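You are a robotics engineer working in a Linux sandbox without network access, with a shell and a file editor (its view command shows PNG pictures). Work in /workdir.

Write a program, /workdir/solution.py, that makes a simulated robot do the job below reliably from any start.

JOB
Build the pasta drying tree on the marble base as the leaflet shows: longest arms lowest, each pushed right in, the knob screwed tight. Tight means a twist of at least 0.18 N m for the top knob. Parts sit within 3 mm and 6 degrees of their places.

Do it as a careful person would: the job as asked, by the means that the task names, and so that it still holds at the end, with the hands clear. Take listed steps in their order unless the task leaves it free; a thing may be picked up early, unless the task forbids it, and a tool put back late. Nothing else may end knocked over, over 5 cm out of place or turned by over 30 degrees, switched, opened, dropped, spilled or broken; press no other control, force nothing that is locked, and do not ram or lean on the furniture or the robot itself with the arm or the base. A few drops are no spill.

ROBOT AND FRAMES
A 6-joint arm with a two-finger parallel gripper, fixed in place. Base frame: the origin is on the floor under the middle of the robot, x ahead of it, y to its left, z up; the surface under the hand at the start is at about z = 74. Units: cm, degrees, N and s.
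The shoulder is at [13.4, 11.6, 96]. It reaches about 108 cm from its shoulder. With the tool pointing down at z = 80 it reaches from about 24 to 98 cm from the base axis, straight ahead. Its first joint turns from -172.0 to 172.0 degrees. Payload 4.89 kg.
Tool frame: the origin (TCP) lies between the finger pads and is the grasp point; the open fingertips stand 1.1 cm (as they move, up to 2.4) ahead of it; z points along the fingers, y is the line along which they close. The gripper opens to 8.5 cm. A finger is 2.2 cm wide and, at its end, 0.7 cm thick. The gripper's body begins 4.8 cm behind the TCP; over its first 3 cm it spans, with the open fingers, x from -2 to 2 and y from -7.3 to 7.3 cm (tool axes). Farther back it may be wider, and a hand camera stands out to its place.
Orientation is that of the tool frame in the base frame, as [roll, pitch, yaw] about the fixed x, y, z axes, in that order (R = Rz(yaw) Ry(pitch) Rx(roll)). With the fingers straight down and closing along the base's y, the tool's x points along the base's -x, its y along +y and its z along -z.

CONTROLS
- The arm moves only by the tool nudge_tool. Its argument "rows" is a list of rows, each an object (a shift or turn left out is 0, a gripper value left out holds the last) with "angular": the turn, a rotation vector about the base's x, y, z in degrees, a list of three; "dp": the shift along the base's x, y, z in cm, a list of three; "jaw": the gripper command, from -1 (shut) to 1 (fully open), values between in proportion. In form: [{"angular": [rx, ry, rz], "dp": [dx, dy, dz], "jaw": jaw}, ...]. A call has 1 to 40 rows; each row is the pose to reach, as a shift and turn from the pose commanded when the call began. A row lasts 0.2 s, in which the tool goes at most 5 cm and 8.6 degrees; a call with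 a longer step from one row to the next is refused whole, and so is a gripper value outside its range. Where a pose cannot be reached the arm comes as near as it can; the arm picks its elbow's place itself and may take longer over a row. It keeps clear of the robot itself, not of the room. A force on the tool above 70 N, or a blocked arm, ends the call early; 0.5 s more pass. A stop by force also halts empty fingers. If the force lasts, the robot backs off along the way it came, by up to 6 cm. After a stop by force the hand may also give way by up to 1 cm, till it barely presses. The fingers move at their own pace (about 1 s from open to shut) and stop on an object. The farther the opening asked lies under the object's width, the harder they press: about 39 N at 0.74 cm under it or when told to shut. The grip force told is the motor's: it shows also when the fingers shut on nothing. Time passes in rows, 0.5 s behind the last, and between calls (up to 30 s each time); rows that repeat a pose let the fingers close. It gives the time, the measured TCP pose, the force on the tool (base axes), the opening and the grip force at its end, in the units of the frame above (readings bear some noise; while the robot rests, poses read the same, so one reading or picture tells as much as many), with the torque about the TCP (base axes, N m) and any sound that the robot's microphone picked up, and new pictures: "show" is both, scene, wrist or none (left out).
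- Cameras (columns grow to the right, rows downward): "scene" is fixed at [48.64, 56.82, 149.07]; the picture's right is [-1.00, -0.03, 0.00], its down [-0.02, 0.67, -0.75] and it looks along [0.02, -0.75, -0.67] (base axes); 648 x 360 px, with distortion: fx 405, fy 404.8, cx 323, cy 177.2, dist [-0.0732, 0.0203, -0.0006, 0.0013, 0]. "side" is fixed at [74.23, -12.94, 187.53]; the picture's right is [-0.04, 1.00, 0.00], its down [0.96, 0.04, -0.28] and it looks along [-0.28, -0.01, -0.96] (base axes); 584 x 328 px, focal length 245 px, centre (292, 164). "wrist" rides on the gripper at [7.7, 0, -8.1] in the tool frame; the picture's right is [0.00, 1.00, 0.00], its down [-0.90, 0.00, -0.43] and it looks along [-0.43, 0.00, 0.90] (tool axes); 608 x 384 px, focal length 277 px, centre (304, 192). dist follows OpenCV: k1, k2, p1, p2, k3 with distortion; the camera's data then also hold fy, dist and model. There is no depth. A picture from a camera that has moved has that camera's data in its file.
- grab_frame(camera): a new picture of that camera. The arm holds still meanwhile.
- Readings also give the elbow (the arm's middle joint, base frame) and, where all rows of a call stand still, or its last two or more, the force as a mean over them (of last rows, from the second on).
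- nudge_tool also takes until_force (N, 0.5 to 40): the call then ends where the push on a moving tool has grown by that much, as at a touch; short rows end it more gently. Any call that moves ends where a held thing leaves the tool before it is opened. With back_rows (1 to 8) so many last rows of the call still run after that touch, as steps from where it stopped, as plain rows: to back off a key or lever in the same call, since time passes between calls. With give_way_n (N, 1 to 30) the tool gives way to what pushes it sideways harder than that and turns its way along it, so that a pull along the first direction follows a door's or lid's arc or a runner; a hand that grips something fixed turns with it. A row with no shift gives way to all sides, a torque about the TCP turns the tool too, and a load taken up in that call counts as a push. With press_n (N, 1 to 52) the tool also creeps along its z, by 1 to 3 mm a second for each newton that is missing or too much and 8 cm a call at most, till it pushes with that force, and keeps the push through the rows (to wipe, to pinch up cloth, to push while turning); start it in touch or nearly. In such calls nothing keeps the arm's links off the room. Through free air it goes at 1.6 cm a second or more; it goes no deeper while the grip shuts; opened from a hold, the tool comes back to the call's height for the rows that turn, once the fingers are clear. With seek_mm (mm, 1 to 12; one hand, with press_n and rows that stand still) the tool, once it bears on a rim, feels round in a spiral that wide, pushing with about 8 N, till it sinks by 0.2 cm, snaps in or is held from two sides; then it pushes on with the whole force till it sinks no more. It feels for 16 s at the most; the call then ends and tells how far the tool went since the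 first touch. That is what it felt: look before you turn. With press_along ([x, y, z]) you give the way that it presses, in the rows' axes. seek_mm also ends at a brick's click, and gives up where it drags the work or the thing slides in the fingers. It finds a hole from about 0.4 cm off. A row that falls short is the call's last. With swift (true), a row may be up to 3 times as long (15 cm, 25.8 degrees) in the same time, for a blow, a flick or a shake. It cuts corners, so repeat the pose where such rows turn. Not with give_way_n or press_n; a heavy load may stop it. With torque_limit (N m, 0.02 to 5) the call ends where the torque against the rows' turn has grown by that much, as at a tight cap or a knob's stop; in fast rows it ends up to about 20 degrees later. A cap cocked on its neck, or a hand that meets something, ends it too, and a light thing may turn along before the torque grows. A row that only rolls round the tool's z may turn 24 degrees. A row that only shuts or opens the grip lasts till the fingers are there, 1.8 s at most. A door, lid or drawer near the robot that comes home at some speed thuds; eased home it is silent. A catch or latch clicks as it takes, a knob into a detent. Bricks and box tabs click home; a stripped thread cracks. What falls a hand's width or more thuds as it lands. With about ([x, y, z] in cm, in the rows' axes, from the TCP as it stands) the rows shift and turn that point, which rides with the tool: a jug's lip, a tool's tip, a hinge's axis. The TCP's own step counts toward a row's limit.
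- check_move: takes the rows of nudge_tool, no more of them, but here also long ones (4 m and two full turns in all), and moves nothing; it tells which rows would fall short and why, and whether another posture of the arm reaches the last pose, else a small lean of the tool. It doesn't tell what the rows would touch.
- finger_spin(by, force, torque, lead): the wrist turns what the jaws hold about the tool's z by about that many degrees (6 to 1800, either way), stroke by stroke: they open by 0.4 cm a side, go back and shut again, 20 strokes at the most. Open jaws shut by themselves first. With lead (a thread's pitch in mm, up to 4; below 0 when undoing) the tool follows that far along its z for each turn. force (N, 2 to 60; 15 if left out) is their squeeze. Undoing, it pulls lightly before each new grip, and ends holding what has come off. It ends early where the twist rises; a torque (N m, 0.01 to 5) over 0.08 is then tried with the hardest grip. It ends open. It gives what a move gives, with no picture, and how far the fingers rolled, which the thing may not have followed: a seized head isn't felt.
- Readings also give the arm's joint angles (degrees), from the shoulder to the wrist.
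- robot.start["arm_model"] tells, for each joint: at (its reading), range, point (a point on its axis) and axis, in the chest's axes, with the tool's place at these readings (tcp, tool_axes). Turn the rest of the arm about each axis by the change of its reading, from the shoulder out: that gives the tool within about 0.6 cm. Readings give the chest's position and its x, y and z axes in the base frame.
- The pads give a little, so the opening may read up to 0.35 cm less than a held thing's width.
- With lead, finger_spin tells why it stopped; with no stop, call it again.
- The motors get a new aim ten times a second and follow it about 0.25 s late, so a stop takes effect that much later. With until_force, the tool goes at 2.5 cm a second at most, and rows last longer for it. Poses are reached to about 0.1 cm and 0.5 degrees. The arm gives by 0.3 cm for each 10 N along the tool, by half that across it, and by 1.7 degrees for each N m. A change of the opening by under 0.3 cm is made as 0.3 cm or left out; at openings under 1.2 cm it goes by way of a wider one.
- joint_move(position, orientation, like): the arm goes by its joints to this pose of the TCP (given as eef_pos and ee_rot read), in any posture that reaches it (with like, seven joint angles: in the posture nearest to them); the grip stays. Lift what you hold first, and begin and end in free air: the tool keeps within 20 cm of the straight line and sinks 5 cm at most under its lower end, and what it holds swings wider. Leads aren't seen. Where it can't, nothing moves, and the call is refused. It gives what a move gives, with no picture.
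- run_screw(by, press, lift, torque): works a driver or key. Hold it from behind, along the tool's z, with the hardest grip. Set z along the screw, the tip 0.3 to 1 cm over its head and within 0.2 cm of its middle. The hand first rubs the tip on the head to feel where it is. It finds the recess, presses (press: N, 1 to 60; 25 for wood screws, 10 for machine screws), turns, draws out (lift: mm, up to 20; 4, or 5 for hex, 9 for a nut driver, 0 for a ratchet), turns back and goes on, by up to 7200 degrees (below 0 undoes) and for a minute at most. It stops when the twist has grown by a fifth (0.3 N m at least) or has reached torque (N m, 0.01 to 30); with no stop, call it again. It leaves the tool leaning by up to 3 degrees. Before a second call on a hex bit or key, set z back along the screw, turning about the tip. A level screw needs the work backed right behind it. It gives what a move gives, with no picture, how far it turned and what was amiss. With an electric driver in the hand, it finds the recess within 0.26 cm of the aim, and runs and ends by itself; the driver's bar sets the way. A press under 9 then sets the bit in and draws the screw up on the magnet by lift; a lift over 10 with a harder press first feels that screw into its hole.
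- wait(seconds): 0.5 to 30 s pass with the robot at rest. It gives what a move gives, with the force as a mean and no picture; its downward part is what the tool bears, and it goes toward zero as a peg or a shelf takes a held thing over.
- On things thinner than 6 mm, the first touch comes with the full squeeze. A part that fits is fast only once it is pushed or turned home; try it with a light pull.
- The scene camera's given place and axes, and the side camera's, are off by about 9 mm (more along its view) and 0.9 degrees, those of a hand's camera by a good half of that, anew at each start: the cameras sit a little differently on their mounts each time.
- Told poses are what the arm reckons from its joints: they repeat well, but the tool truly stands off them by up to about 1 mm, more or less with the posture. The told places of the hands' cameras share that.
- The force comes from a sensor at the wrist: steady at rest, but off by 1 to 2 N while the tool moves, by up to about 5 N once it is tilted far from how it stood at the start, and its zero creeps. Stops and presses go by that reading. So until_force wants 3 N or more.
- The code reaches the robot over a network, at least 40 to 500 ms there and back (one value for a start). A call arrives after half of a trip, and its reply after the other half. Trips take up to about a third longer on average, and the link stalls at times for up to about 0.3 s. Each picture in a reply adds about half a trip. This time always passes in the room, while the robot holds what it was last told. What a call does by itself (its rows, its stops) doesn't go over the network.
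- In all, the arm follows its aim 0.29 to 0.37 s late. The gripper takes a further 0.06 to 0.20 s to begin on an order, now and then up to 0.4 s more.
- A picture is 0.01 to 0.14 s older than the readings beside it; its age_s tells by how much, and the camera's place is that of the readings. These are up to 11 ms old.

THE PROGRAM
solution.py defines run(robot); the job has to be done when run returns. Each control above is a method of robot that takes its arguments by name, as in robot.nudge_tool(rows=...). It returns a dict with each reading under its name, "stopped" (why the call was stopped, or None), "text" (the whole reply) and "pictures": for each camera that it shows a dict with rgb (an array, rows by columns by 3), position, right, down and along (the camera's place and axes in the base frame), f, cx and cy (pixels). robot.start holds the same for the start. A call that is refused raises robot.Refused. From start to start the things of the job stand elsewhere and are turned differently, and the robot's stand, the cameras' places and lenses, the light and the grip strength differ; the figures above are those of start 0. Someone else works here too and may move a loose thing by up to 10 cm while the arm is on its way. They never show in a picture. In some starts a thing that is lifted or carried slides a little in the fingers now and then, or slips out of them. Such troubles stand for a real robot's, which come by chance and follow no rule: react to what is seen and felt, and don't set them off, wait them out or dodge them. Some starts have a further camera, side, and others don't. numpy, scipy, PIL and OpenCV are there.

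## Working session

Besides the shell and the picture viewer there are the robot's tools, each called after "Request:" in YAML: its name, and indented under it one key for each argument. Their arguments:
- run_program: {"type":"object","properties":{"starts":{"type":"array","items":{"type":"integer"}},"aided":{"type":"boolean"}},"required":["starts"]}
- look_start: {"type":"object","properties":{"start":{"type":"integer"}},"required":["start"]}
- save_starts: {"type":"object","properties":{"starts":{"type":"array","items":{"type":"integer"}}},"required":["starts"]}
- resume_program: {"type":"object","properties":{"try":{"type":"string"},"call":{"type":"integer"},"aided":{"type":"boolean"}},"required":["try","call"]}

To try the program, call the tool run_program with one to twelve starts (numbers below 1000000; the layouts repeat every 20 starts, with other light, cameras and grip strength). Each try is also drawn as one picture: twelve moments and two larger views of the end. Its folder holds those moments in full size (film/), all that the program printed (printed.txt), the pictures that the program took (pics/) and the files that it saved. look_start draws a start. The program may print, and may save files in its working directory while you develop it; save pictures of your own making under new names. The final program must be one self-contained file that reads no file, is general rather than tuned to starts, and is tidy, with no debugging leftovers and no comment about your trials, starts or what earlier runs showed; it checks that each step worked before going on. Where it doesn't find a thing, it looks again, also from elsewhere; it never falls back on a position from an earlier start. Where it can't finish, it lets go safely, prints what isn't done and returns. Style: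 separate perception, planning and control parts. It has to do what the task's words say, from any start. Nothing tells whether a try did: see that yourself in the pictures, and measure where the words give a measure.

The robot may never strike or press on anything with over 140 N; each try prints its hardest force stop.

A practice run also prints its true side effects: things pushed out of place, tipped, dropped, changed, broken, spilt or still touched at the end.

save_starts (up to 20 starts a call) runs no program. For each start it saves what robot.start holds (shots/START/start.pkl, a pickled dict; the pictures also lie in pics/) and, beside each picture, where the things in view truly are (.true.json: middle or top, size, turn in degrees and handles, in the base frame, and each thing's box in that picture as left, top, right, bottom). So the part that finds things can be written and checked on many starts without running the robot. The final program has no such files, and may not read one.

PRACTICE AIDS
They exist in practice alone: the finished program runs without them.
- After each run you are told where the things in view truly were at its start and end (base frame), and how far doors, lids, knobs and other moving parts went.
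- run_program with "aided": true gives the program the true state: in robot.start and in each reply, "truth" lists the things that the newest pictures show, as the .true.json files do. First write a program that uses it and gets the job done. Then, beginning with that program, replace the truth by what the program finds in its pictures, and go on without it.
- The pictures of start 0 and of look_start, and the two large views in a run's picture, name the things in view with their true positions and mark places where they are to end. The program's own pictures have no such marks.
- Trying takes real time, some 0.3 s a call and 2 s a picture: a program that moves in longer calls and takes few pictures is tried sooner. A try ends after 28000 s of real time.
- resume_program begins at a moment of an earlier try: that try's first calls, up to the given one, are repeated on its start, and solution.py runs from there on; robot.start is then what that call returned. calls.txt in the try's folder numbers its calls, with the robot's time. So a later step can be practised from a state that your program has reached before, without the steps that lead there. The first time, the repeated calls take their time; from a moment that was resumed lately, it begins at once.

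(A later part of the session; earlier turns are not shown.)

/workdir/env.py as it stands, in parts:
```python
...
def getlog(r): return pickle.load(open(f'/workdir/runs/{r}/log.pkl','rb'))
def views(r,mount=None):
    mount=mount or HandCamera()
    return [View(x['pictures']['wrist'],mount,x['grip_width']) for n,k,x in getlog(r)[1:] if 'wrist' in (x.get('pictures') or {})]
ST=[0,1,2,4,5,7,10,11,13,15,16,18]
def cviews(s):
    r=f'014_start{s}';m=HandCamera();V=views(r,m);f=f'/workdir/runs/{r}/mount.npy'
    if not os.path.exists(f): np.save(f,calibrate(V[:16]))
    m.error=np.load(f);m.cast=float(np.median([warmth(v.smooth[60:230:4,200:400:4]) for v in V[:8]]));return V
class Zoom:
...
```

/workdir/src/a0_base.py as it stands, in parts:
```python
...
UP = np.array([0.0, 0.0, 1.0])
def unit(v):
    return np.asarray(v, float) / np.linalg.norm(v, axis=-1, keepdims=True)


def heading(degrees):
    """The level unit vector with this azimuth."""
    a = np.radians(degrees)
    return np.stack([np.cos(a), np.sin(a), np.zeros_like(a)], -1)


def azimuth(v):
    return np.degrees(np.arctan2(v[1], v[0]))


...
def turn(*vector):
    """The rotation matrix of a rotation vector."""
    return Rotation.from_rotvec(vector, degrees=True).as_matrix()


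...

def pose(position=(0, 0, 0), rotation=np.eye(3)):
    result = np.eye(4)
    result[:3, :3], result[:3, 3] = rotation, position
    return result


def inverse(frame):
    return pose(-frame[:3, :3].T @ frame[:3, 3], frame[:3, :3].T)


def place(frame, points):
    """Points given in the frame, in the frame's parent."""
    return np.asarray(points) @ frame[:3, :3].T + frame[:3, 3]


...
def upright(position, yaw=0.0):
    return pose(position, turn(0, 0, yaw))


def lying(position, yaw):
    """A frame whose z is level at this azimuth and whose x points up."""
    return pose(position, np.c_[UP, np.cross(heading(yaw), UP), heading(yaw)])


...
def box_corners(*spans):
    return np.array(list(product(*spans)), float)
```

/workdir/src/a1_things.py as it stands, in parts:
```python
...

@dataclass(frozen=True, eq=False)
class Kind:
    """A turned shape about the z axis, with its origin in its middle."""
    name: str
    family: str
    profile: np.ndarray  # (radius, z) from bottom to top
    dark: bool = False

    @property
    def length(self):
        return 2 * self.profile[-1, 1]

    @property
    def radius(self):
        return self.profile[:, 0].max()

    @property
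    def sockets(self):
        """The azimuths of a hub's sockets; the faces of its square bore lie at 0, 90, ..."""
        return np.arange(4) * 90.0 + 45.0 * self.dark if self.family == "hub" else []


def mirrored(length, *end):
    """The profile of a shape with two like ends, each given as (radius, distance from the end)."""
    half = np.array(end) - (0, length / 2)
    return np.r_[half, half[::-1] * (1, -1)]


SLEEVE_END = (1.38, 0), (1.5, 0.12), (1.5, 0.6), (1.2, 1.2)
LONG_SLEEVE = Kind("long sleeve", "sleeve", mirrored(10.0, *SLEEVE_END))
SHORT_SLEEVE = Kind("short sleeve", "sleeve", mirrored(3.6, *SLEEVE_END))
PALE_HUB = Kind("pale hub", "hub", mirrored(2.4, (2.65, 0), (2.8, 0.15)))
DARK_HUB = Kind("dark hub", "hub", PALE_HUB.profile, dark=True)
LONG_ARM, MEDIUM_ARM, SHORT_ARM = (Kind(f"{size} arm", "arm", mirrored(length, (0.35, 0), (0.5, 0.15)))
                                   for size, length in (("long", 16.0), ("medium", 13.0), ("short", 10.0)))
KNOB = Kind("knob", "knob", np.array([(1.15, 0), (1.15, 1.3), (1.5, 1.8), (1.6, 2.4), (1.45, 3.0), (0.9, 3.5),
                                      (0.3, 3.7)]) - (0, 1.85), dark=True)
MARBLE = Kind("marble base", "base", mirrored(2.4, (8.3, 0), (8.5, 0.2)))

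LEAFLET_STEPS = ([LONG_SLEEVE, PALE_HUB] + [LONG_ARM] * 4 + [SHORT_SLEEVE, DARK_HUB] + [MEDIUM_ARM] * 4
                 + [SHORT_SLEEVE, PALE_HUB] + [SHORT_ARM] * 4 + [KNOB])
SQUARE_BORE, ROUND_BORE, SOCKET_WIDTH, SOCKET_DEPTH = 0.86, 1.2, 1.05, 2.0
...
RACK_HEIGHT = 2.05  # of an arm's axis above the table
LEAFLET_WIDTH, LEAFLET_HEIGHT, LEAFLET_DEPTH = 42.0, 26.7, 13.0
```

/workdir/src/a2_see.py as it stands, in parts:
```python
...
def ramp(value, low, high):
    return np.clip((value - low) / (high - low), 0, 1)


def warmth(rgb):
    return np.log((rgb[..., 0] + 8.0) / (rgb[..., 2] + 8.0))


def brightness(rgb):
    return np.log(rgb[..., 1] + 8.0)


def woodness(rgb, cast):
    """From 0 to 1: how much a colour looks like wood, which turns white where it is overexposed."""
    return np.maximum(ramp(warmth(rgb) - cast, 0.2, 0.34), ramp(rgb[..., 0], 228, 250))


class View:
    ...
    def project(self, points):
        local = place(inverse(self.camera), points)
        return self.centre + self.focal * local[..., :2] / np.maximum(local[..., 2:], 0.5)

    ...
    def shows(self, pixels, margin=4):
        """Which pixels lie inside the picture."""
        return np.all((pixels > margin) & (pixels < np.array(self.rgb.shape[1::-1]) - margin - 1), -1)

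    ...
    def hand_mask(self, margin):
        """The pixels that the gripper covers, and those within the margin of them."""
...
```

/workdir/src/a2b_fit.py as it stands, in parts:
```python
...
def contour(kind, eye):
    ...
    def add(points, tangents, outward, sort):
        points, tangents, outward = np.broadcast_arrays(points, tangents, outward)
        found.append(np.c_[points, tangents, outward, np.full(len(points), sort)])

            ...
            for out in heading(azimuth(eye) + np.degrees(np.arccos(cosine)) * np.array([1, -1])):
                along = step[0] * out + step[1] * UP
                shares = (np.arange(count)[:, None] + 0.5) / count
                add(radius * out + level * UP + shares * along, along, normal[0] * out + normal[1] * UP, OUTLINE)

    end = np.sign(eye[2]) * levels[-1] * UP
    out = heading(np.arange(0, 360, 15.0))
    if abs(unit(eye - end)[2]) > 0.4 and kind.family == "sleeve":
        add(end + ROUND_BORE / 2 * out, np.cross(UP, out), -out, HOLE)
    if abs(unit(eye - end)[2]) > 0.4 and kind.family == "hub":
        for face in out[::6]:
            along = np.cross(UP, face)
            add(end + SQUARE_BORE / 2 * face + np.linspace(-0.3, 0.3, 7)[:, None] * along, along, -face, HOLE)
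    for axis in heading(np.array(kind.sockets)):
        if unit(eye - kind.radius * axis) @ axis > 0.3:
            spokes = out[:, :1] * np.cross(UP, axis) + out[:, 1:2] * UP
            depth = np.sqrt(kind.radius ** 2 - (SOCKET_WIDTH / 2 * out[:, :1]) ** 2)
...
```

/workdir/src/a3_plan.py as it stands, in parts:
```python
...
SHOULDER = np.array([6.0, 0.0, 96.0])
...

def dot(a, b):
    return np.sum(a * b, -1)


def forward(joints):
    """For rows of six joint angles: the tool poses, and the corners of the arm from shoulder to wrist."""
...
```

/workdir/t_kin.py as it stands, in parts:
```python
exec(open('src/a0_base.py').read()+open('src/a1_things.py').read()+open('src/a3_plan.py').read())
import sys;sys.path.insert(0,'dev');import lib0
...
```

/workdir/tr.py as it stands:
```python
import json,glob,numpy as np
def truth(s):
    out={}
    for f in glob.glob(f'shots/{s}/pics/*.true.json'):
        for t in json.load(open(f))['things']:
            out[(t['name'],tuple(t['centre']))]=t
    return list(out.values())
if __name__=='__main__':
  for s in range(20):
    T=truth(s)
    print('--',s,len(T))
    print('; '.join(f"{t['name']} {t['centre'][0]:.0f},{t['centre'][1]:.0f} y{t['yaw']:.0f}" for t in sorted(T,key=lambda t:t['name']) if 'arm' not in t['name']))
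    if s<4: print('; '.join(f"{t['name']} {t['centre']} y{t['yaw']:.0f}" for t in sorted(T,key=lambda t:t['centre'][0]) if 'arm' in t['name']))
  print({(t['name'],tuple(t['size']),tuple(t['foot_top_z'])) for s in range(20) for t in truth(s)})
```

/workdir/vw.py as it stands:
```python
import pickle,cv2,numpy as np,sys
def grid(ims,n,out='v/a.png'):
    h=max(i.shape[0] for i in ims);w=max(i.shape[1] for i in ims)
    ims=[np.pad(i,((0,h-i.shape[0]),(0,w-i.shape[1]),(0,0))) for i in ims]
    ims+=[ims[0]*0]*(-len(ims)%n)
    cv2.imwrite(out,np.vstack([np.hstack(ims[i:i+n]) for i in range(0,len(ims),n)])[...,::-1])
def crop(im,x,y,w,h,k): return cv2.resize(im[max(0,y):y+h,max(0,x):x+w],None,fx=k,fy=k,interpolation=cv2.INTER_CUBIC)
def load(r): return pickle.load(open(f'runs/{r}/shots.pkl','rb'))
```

View /workdir/v/a.png

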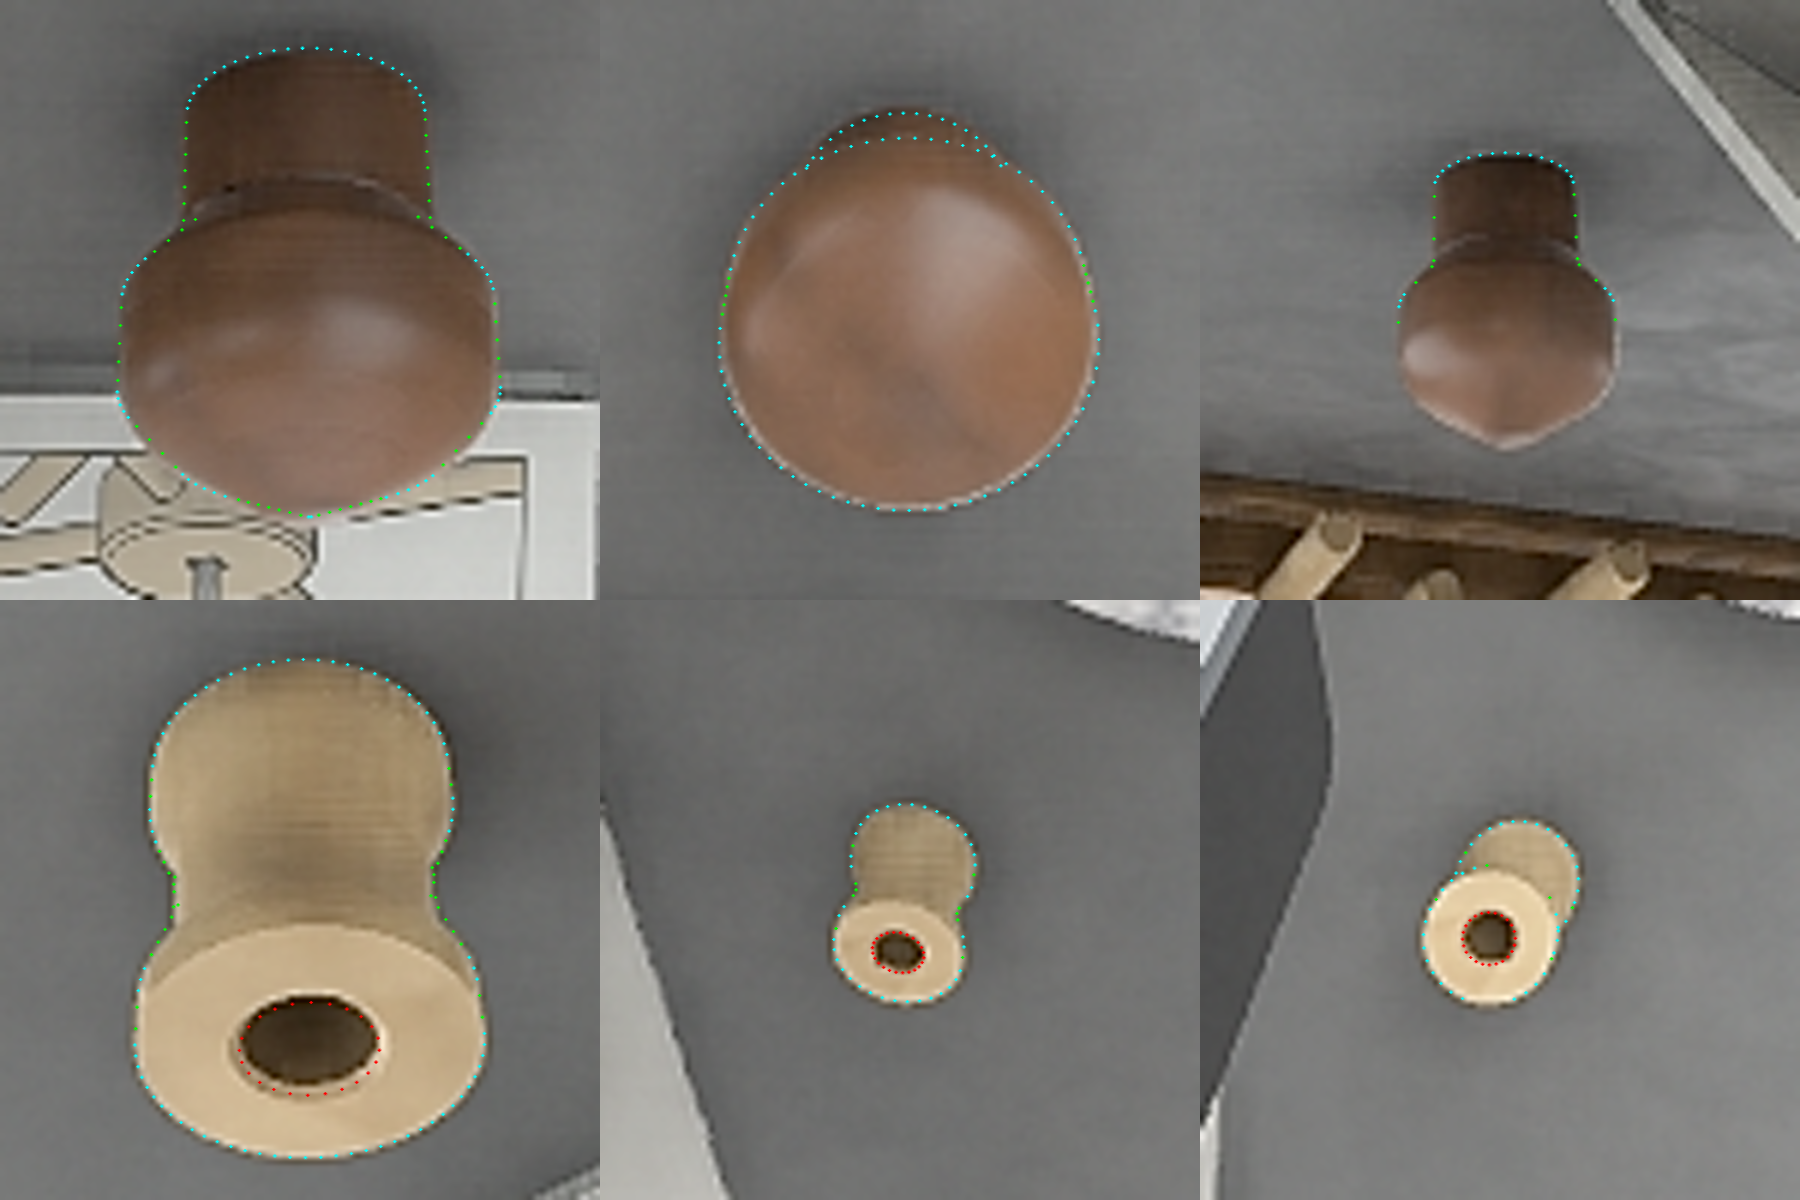

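```bash
cd /workdir && python - <<'E'
s=open('src/a1_things.py').read()
s=s.replace("SLEEVE_END = (1.38, 0), (1.5, 0.12), (1.5, 0.6), (1.2, 1.2)","SLEEVE_END = (1.5, 0), (1.5, 0.5), (1.2, 1.4)")
s=s.replace('''np.array([(1.15, 0), (1.15, 1.3), (1.5, 1.8), (1.6, 2.4), (1.45, 3.0), (0.9, 3.5),
                                      (0.3, 3.7)]) - (0, 1.85), dark=True)''','''np.array([(1.15, -2.02), (1.15, -0.57), (1.7, 0.03), (1.7, 0.93), (1.18, 1.53),
                                      (0.05, 2.02)]), dark=True)''')
s=s.replace('''LEAFLET_STEPS =''','''LEAFLET_STEPS =''')
s+='''

@dataclass
class Solid:
    """A box (three half sizes) or a cylinder along z (radius and half length)."""
    frame: np.ndarray
    half: tuple

    def distance(self, points):
        local = np.abs((points - self.frame[:3, 3]) @ self.frame[:3, :3])
        if len(self.half) == 2:
            local = np.stack([np.hypot(local[..., 0], local[..., 1]), local[..., 2]], -1)
        over = local - self.half
        return np.linalg.norm(np.maximum(over, 0), axis=-1) + np.minimum(over.max(-1), 0)

    def corners(self):
        if len(self.half) == 3:
            return place(self.frame, box_corners(*[(-half, half) for half in self.half]))
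        ring = self.half[0] * heading(np.arange(0, 360, 20))
        return place(self.frame, np.r_[ring - self.half[1] * UP, ring + self.half[1] * UP])


@dataclass(eq=False)
class Part:
    kind: Kind
    pose: np.ndarray

    @property
    def centre(self):
        return self.pose[:3, 3]

    def solid(self, margin=0.0):
        return Solid(self.pose, (self.kind.radius + margin, self.kind.length / 2 + margin))


def leaflet_solids(frame, margin):
    """The leaning sheet and the prop behind it; the frame lies mid on its lower edge, x toward the prop."""
    lean = np.degrees(np.arctan2(LEAFLET_DEPTH, LEAFLET_HEIGHT))
    sheet = frame @ pose([LEAFLET_DEPTH / 2, 0, LEAFLET_HEIGHT / 2], turn(0, lean, 0))
    half = np.array([0.2, LEAFLET_WIDTH / 2, np.hypot(LEAFLET_DEPTH, LEAFLET_HEIGHT) / 2])
    return [Solid(sheet, half + margin), Solid(sheet @ pose([6, 0, -3]), half + (6, 0, -3) + margin),
            Solid(frame @ pose([10, 0, 0]), half * (0, 1, 0) + (10, 0, 0.5) + margin)]
'''
open('src/a1_things.py','w').write(s)
s=open('src/a3_plan.py').read()
i=s.index('@dataclass\nclass Solid');j=s.index('STAND = ')
s=s[:i]+s[j:]
s=s.replace('''def dot(a, b):
    return np.sum(a * b, -1)


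''','')
open('src/a3_plan.py','w').write(s)
s=open('src/a0_base.py').read()
s=s.replace('''def heading(''','''def dot(a, b):
    return np.sum(a * b, -1)


def heading(''')
open('src/a0_base.py','w').write(s)
s=open('src/a2b_fit.py').read()
s=s.replace("add(end + ROUND_BORE / 2 * out,","add(end - 0.1 * unit(end) + ROUND_BORE / 2 * out,")
open('src/a2b_fit.py','w').write(s)
E
cat > src/a2c_find.py <<'E'


# ---- Finding things in a survey ----

CELL = 0.25


class TopView:
    """Several pictures laid over one another on level planes, cell by cell."""

    def __init__(self, views, frame, half_sizes, screens=()):
        self.views, self.frame = views, frame
        self.x, self.y = np.meshgrid(*[np.arange(-half, half, CELL) for half in half_sizes])
        self.maps = []
        for view in views:
            hidden = np.uint8(view.hand_mask(14))
            for screen in screens:
                corners = screen.corners()
                if place(inverse(view.camera), corners)[:, 2].max() > 0:
                    cv2.fillConvexPoly(hidden, cv2.convexHull(np.int32(view.project(corners))), 1)
            warm, bright = warmth(view.smooth) - view.hand_camera.cast, brightness(view.smooth)
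            grey = (warm > -0.1) & (warm < 0.3) & (hidden == 0)
            grey[:, :120] = grey[:, -120:] = False
            bright -= np.percentile(bright[grey], 30) if grey.any() else 0
            red = np.log((view.smooth[..., 0] + 8) / (view.smooth[..., 1] + 8)) - view.hand_camera.cast / 2
            maps = np.float32(np.dstack([woodness(view.smooth, view.hand_camera.cast), bright, warm, red]))
            maps[hidden > 0] = np.nan
            self.maps.append(maps)

    def layer(self, height):
        """Woodness, brightness, warmth and redness at this height above the table: each as views x cells."""
        cells = place(self.frame, np.dstack([self.x, self.y, np.full_like(self.x, height)]))
        return np.moveaxis([cv2.remap(maps, np.float32(view.project(cells)), None, cv2.INTER_LINEAR,
                                      borderValue=(np.nan,) * 4) for view, maps in zip(self.views, self.maps)], -1, 0)

    def wood(self, height):
        """Where every picture that shows the cell shows wood."""
        return np.nan_to_num(np.fmin.reduce(self.layer(height)[0]))

    def point(self, index, height):
        return place(self.frame, [self.x.flat[index], self.y.flat[index], height])

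    def pick(self, image, local):
        """The image's values at points in this view's own frame."""
        column, row = (np.clip(np.rint((local[..., i] - axis.flat[0]) / CELL).astype(int), 0, image.shape[1 - i] - 1)
                       for i, axis in enumerate((self.x, self.y)))
        return image[row, column]

    def within(self, solid, margin):
        """The cells that lie within the margin of a solid, at the height of its middle."""
        height = solid.frame[2, 3] - self.frame[2, 3]
        return solid.distance(place(self.frame, np.dstack([self.x, self.y, np.full_like(self.x, height)]))) < margin


def average(stack):
    """The mean over the views that show each cell; 0 where none does."""
    return np.float32(np.nansum(stack, 0) / np.maximum(np.isfinite(stack).sum(0), 1))


def ring_mean(image, inner, outer):
    reach = np.arange(-int(outer / CELL), int(outer / CELL) + 1) * CELL
    radius = np.hypot(reach, reach[:, None])
    kernel = np.float32((radius >= inner) & (radius <= outer))
    return cv2.filter2D(np.float32(image), -1, kernel / kernel.sum())


def find_marble(top):
    """The pose of the white disc that is brighter than the table all round."""
    _, bright, warm, _ = map(average, top.layer(MARBLE.length))
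    white = cv2.GaussianBlur(np.minimum(bright, 0.7), (0, 0), 1.5)
    steps = [np.minimum(np.roll(white, inner, (0, 1)) - np.roll(white, outer, (0, 1)), 0.3)
             for out in heading(np.arange(0, 360, 15))[:, :2] / CELL
             for inner, outer in [np.rint([out * (MARBLE.radius - 0.8), out * (MARBLE.radius + 1.5)]).astype(int)]]
    score = np.mean(steps, 0) - ring_mean(np.abs(warm), 0, MARBLE.radius - 1)
    return upright(top.point(score.argmax(), MARBLE.length / 2)) if score.max() > 0.1 else None


def find_leaflet(top):
    """The leaflet's frame, from the bright edges of its sheet; the top view's x points away from the robot."""
    heights = (0.0, 4.0, 9.0, 14.0)
    layers = [cv2.GaussianBlur(average(top.layer(height)[1]), (0, 0), 1.0) for height in heights]
    half = LEAFLET_WIDTH / 2
    edge = [(0, (0, y), (1, 0)) for y in np.linspace(2 - half, half - 2, 12)]
    edge += [(level, (height * LEAFLET_DEPTH / LEAFLET_HEIGHT, side * half), (0, -side))
             for level, height in enumerate(heights) for side in (1, -1) if level]

    def score(places, reach):
        ahead, left = heading(places[:, 2])[:, :2], heading(places[:, 2] + 90)[:, :2]
        total = 0
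        for level, (x, y), (dx, dy) in edge:
            inside, outside = (top.pick(layers[level], places[:, :2] + (x + d * dx) * ahead + (y + d * dy) * left)
                               for d in (reach, -reach))
            total += np.clip(inside - outside, -0.3, 0.3)
        return total / len(edge)

    places = box_corners(top.x[0, ::5], top.y[::5, 0], np.arange(-60, 61, 3))
    best = places[score(places, 1.3).argmax()]
    places = best + box_corners(*[np.arange(-2, 2.1, 0.25)] * 2, np.arange(-4, 4.1, 0.5))
    scores = score(places, 0.5)
    x, y, yaw = places[scores.argmax()]
    return top.frame @ upright((x, y, 0), yaw) if scores.max() > 0.12 else None


def find_table(top):
    """The rectangle that holds the most grey, as a slab with its x pointing away from the robot."""
    _, bright, warm, _ = top.layer(0.0)
    grey = (np.abs(warm - 0.1) < 0.2) & (np.abs(bright + 0.07) < 0.53)
    votes = average(np.where(np.isnan(warm), np.nan, 2.0 * grey - 1))
    reach = np.arange(-90, 90, 0.5)

    def best_run(values):
        sums = np.r_[0, np.cumsum(values)]
        end = np.argmax(sums - np.minimum.accumulate(sums))
        return slice(np.argmin(sums[:end + 1]), end)

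    found = []
    for yaw in np.arange(-45.0, 45.0):
        turned = top.pick(np.pad(votes[1:-1, 1:-1], 1, constant_values=-1),
                          reach[:, None, None] * heading(yaw) + reach[:, None] * heading(yaw + 90))
        deep = slice(140, 220)
        for _ in range(3):
            wide = best_run(turned[deep].sum(0))
            deep = best_run(turned[:, wide].sum(1))
        found.append((turned[deep, wide].sum(), yaw, reach[deep], reach[wide]))
    _, yaw, x, y = max(found, key=lambda each: each[0])
    frame = top.frame @ upright((0, 0, 0), yaw) @ pose((x.mean(), y.mean(), -2))
    return Solid(frame, (np.ptp(x) / 2, np.ptp(y) / 2, 2.0))


def find_standing(top, kinds):
    """Upright sleeves, hubs and knobs of these kinds, one for each time that a kind is listed."""
    parts, free = [], np.ones(top.x.shape, bool)
    low = top.wood(1.0)
    for kind in sorted(set(kinds), key=lambda each: (-each.radius - each.length, each.name)):
        height = 2.6 if kind is KNOB else kind.length
        wood, red = top.wood(height), average(top.layer(height)[3])
        score = np.minimum(ring_mean(wood, 0.8, kind.radius - 0.25), ring_mean(low, 0, kind.radius - 0.3) + 0.2)
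        score -= ring_mean(wood, kind.radius + 0.3, kind.radius + 1.0)
        score -= ramp(ring_mean(red, 0.8, kind.radius - 0.4), *((0.24, 0.18) if kind.dark else (0.22, 0.28)))
        for _ in range(kinds.count(kind)):
            index = np.argmax(score * free)
            if score.flat[index] * free.flat[index] > 0.4:
                parts.append(Part(kind, upright(top.point(index, kind.length / 2))))
                free &= ~top.within(parts[-1].solid(), 1.5)
    return parts


def find_arms(top, height):
    """Level arms with their axes at this height, as (score, part) with the best first."""
    wood, bright, warm, _ = top.layer(height)
    pale, bright = np.nan_to_num(np.fmin.reduce(wood)) * ramp(average(warm), 0.72, 0.6), average(bright)
    rows, columns = np.indices(bright.shape, np.float32)
    found = []
    for yaw in np.arange(0, 180, 2.0):
        along, across = heading(yaw)[:2] / CELL, heading(yaw + 90)[:2] / CELL
        flanks = [cv2.remap(bright, np.float32(columns + side * across[0]), np.float32(rows + side * across[1]),
                            cv2.INTER_LINEAR) for side in (-0.9, 0.9)]
        ridge = np.float32(pale * ramp(bright - np.maximum(*flanks), 0.0, 0.25) - 0.45)
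        for kind in (LONG_ARM, MEDIUM_ARM, SHORT_ARM):
            kernel = np.zeros((81, 81), np.float32)
            steps = np.arange(-kind.length / 2 - 1.4, kind.length / 2 + 1.5, 0.1)
            cells = np.rint(40 + steps[:, None] * along).astype(int)
            np.add.at(kernel, (cells[:, 1], cells[:, 0]), np.where(np.abs(steps) < kind.length / 2, 0.1, -0.1))
            score = cv2.filter2D(ridge, -1, kernel) / (0.55 * kind.length + 1.26)
            for index in np.flatnonzero((score > 0.5) & (score == cv2.dilate(score, np.ones((5, 5))))):
                frame = lying(top.point(index, height), yaw + azimuth(top.frame[:3, 0]))
                found.append((score.flat[index], Part(kind, frame)))
    return found


def find_racks(top, parts):
    """Low boxes over the wide patches of wood that are no parts."""
    wood = top.wood(0.5) > 0.5
    for part in parts:
        if part.kind.family != "arm":
            wood &= ~top.within(part.solid(), 0.7)
    wood = cv2.morphologyEx(np.uint8(wood), cv2.MORPH_CLOSE, np.ones((3, 3)))
    wood = cv2.morphologyEx(wood, cv2.MORPH_OPEN, cv2.getStructuringElement(cv2.MORPH_ELLIPSE, (17, 17)))
    racks = []
    for outline in cv2.findContours(wood, cv2.RETR_EXTERNAL, cv2.CHAIN_APPROX_NONE)[0]:
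        (x, y), (length, width), yaw = cv2.minAreaRect(outline)
        frame = top.frame @ upright((top.x.flat[0] + x * CELL, top.y.flat[0] + y * CELL, 0), yaw)
        racks.append(Solid(frame, (length * CELL / 2 + 0.3, width * CELL / 2 + 0.3, RACK_HEIGHT)))
    return racks


def find_parts(top, kinds):
    """The parts of these kinds that stand on the table or lie on it or in a rack."""
    parts = find_standing(top, [kind for kind in kinds if kind.family != "arm"])
    for _, arm in sorted(find_arms(top, RACK_HEIGHT), key=lambda each: -each[0]):
        line = place(arm.pose, np.linspace(-0.5, 0.5, 20)[:, None] * arm.kind.length * UP)
        if (all(np.mean(part.solid().distance(line) < 0.6) < 0.25 for part in parts)
                and sum(part.kind is arm.kind for part in parts) < kinds.count(arm.kind)):
            parts.append(arm)
    return parts
E
cat > t.py <<'E'
from env import *
ims=[]
for s in ST:
    V=cviews(s)[:8];T=truth(s);b=np.array([t for t in T if 'base' in t['name']][0]['centre'])
    sc=getlog(f'014_start{s}')[0][2]['pictures']['scene'];aim=sc['position']+sc['along']*(74-sc['position'][2])/sc['along'][2]
    F=upright(aim,azimuth(aim-SHOULDER));t0=time.time()
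    top=TopView(V,F,(55,85));m=find_marble(top);t1=time.time();lf=find_leaflet(top);t2=time.time()
    scr=leaflet_solids(lf,.5)+[Part(MARBLE,m).solid(.3)]
    tb=find_table(TopView(V,F,(55,85),scr));t3=time.time()
    top=TopView(V,tb.frame@pose((0,0,2)),np.array(tb.half[:2])+(2,2),scr)
    parts=find_parts(top,LEAFLET_STEPS);t4=time.time();racks=find_racks(top,parts)
    err=[]
    for t in T:
        if 'base' in t['name']: continue
        err.append(min([np.linalg.norm((p.centre-t['centre'])[:2]) for p in parts if p.kind.name==t['name']]+[99]))
    print(s,(m[:3,3]-b)[:2],'table',tb.half,azimuth(tb.frame[:3,0]).round(1),'n',len(parts),'err %.2f'%max(err),len(racks),np.diff([t0,t1,t2,t3,t4]).round(1))
    W=np.dstack([np.uint8(np.clip(np.exp(average(top.layer(2)[1]))*100,0,255))]*3)
    def px(P): l=place(inverse(top.frame),P);return np.int32((l[...,:2]-(top.x.flat[0],top.y.flat[0]))/CELL)
    for so in racks+[p.solid() for p in parts]+scr: cv2.polylines(W,[cv2.convexHull(px(so.corners()))],True,(255,0,0),1)
    for p in parts: cv2.putText(W,p.kind.name[0],tuple(map(int,px(p.centre))),0,.4,(0,0,255),1)
    ims.append(np.rot90(W))
grid(ims,3)
E
python t.py
```

```text
0 [0.242 0.279] table (np.float64(27.25), np.float64(59.75), 2.0) -44.9 n 13 err 66.40 5 [0.3 1.1 0.4 2.2]
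1 [-0.667 -0.826] table (np.float64(27.0), np.float64(59.75), 2.0) -44.6 n 18 err 13.16 4 [0.2 1.  0.4 2.2]
2 [ 0.001 -0.543] table (np.float64(27.25), np.float64(59.75), 2.0) -44.7 n 19 err 0.46 8 [0.2 1.  0.4 2.4]
4 [-0.563 -0.399] table (np.float64(27.25), np.float64(59.75), 2.0) -45.0 n 19 err 0.36 4 [0.2 1.  0.4 2.3]
5 [-0.724 -0.571] table (np.float64(27.0), np.float64(59.75), 2.0) -45.1 n 19 err 0.41 8 [0.2 1.  0.4 2.3]
7 [-0.414  0.11 ] table (np.float64(27.25), np.float64(59.75), 2.0) -44.6 n 18 err 30.81 5 [0.2 1.  0.4 2.3]
10 [-0.612 -0.725] table (np.float64(27.0), np.float64(59.75), 2.0) -44.5 n 19 err 3.27 6 [0.2 1.  0.4 2.4]
11 [-0.684  0.289] table (np.float64(27.25), np.float64(59.75), 2.0) -44.6 n 17 err 53.55 7 [0.2 1.  0.4 2.3]
13 [0.687 0.006] table (np.float64(27.25), np.float64(59.75), 2.0) -44.9 n 18 err 6.28 8 [0.2 1.  0.4 2.3]
15 [-0.858 -0.457] table (np.float64(27.0), np.float64(59.5), 2.0) -44.7 n 19 err 0.48 5 [0.2 0.9 0.3 1.9]
16 [-0.239 -0.47 ] table (np.float64(27.0), np.float64(59.75), 2.0) -45.2 n 17 err 65.85 7 [0.2 1.  0.4 2.4]
18 [ 0.216 -0.784] table (np.float64(27.0), np.float64(59.75), 2.0) -45.3 n 15 err 99.00 5 [0.2 1.  0.4 2.3]
```

View /workdir/v/a.png

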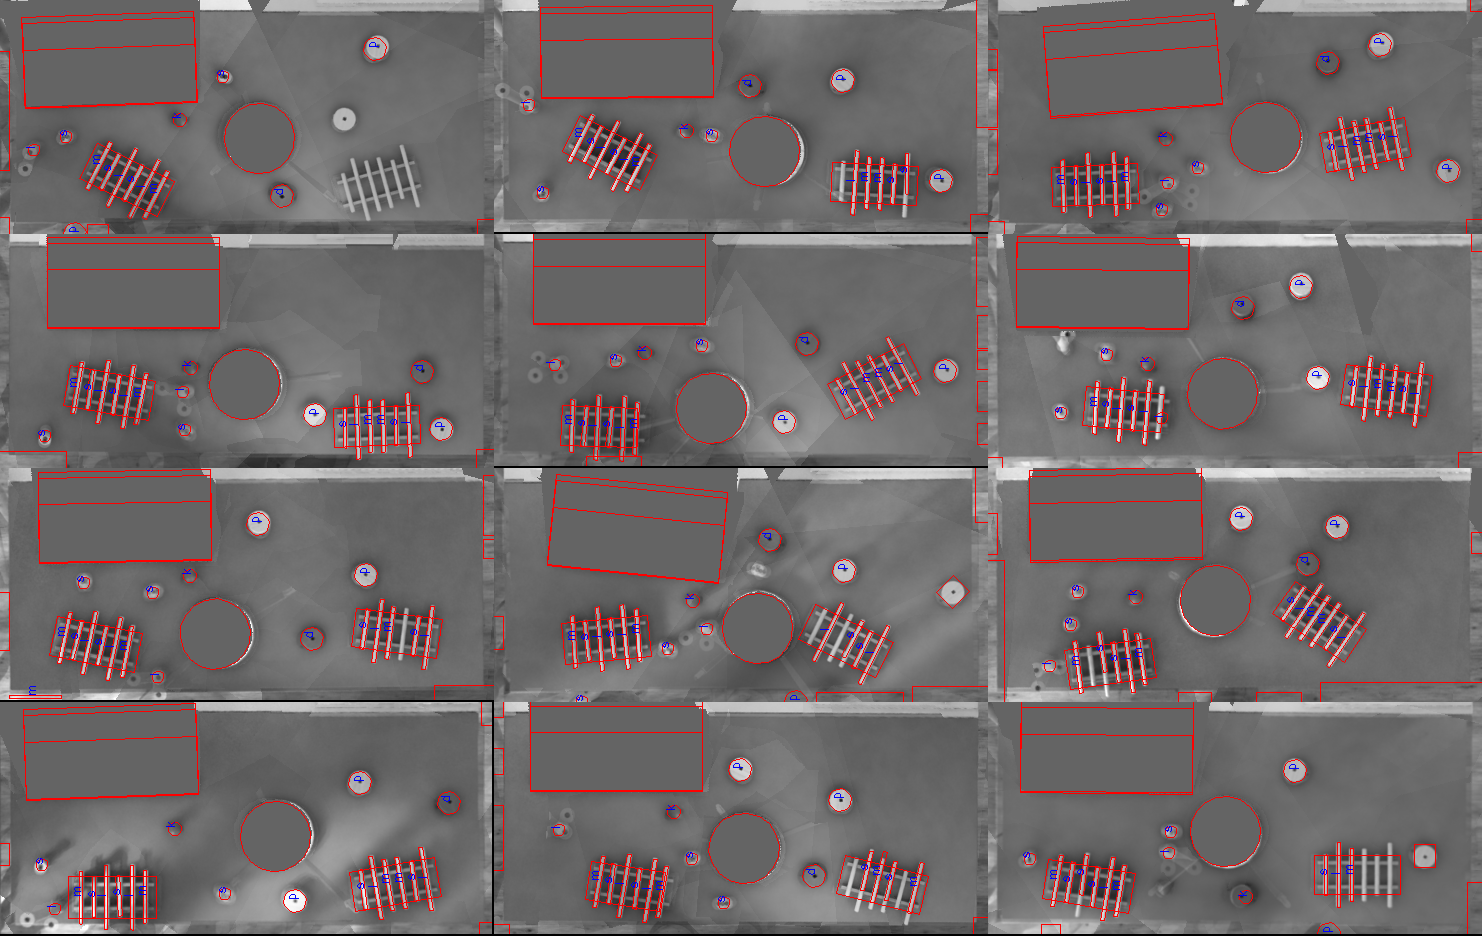

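```bash
cd /workdir && cat > t.py <<'E'
from env import *
ims=[]
for s,c in ((0,[72,0,76]),(18,[78,-6,76]),(16,[78,-15,76]),(11,[80,-10,76]),(7,[30,-75,79])):
    V=cviews(s)[:8];n=0
    for v in V:
        p=v.project(np.array(c))
        if v.shows(p,-10) and n<4:
            z=Zoom(v,p,220,160,2);n+=1
            w=np.uint8(woodness(v.smooth,v.hand_camera.cast)*255);vv=lambda:0;vv.rgb=np.dstack([w,w,np.uint8(v.hand_mask(14))*255]);z2=Zoom(vv,p,220,160,1)
            ims.append(np.hstack([z.im[:,60:380],np.pad(z2.im[:,30:190],((0,160),(0,0),(0,0)))]))
    ims+=[ims[0]*0]*(4-n)
grid(ims,4)
E
python t.py
```

```text
(no output)
```

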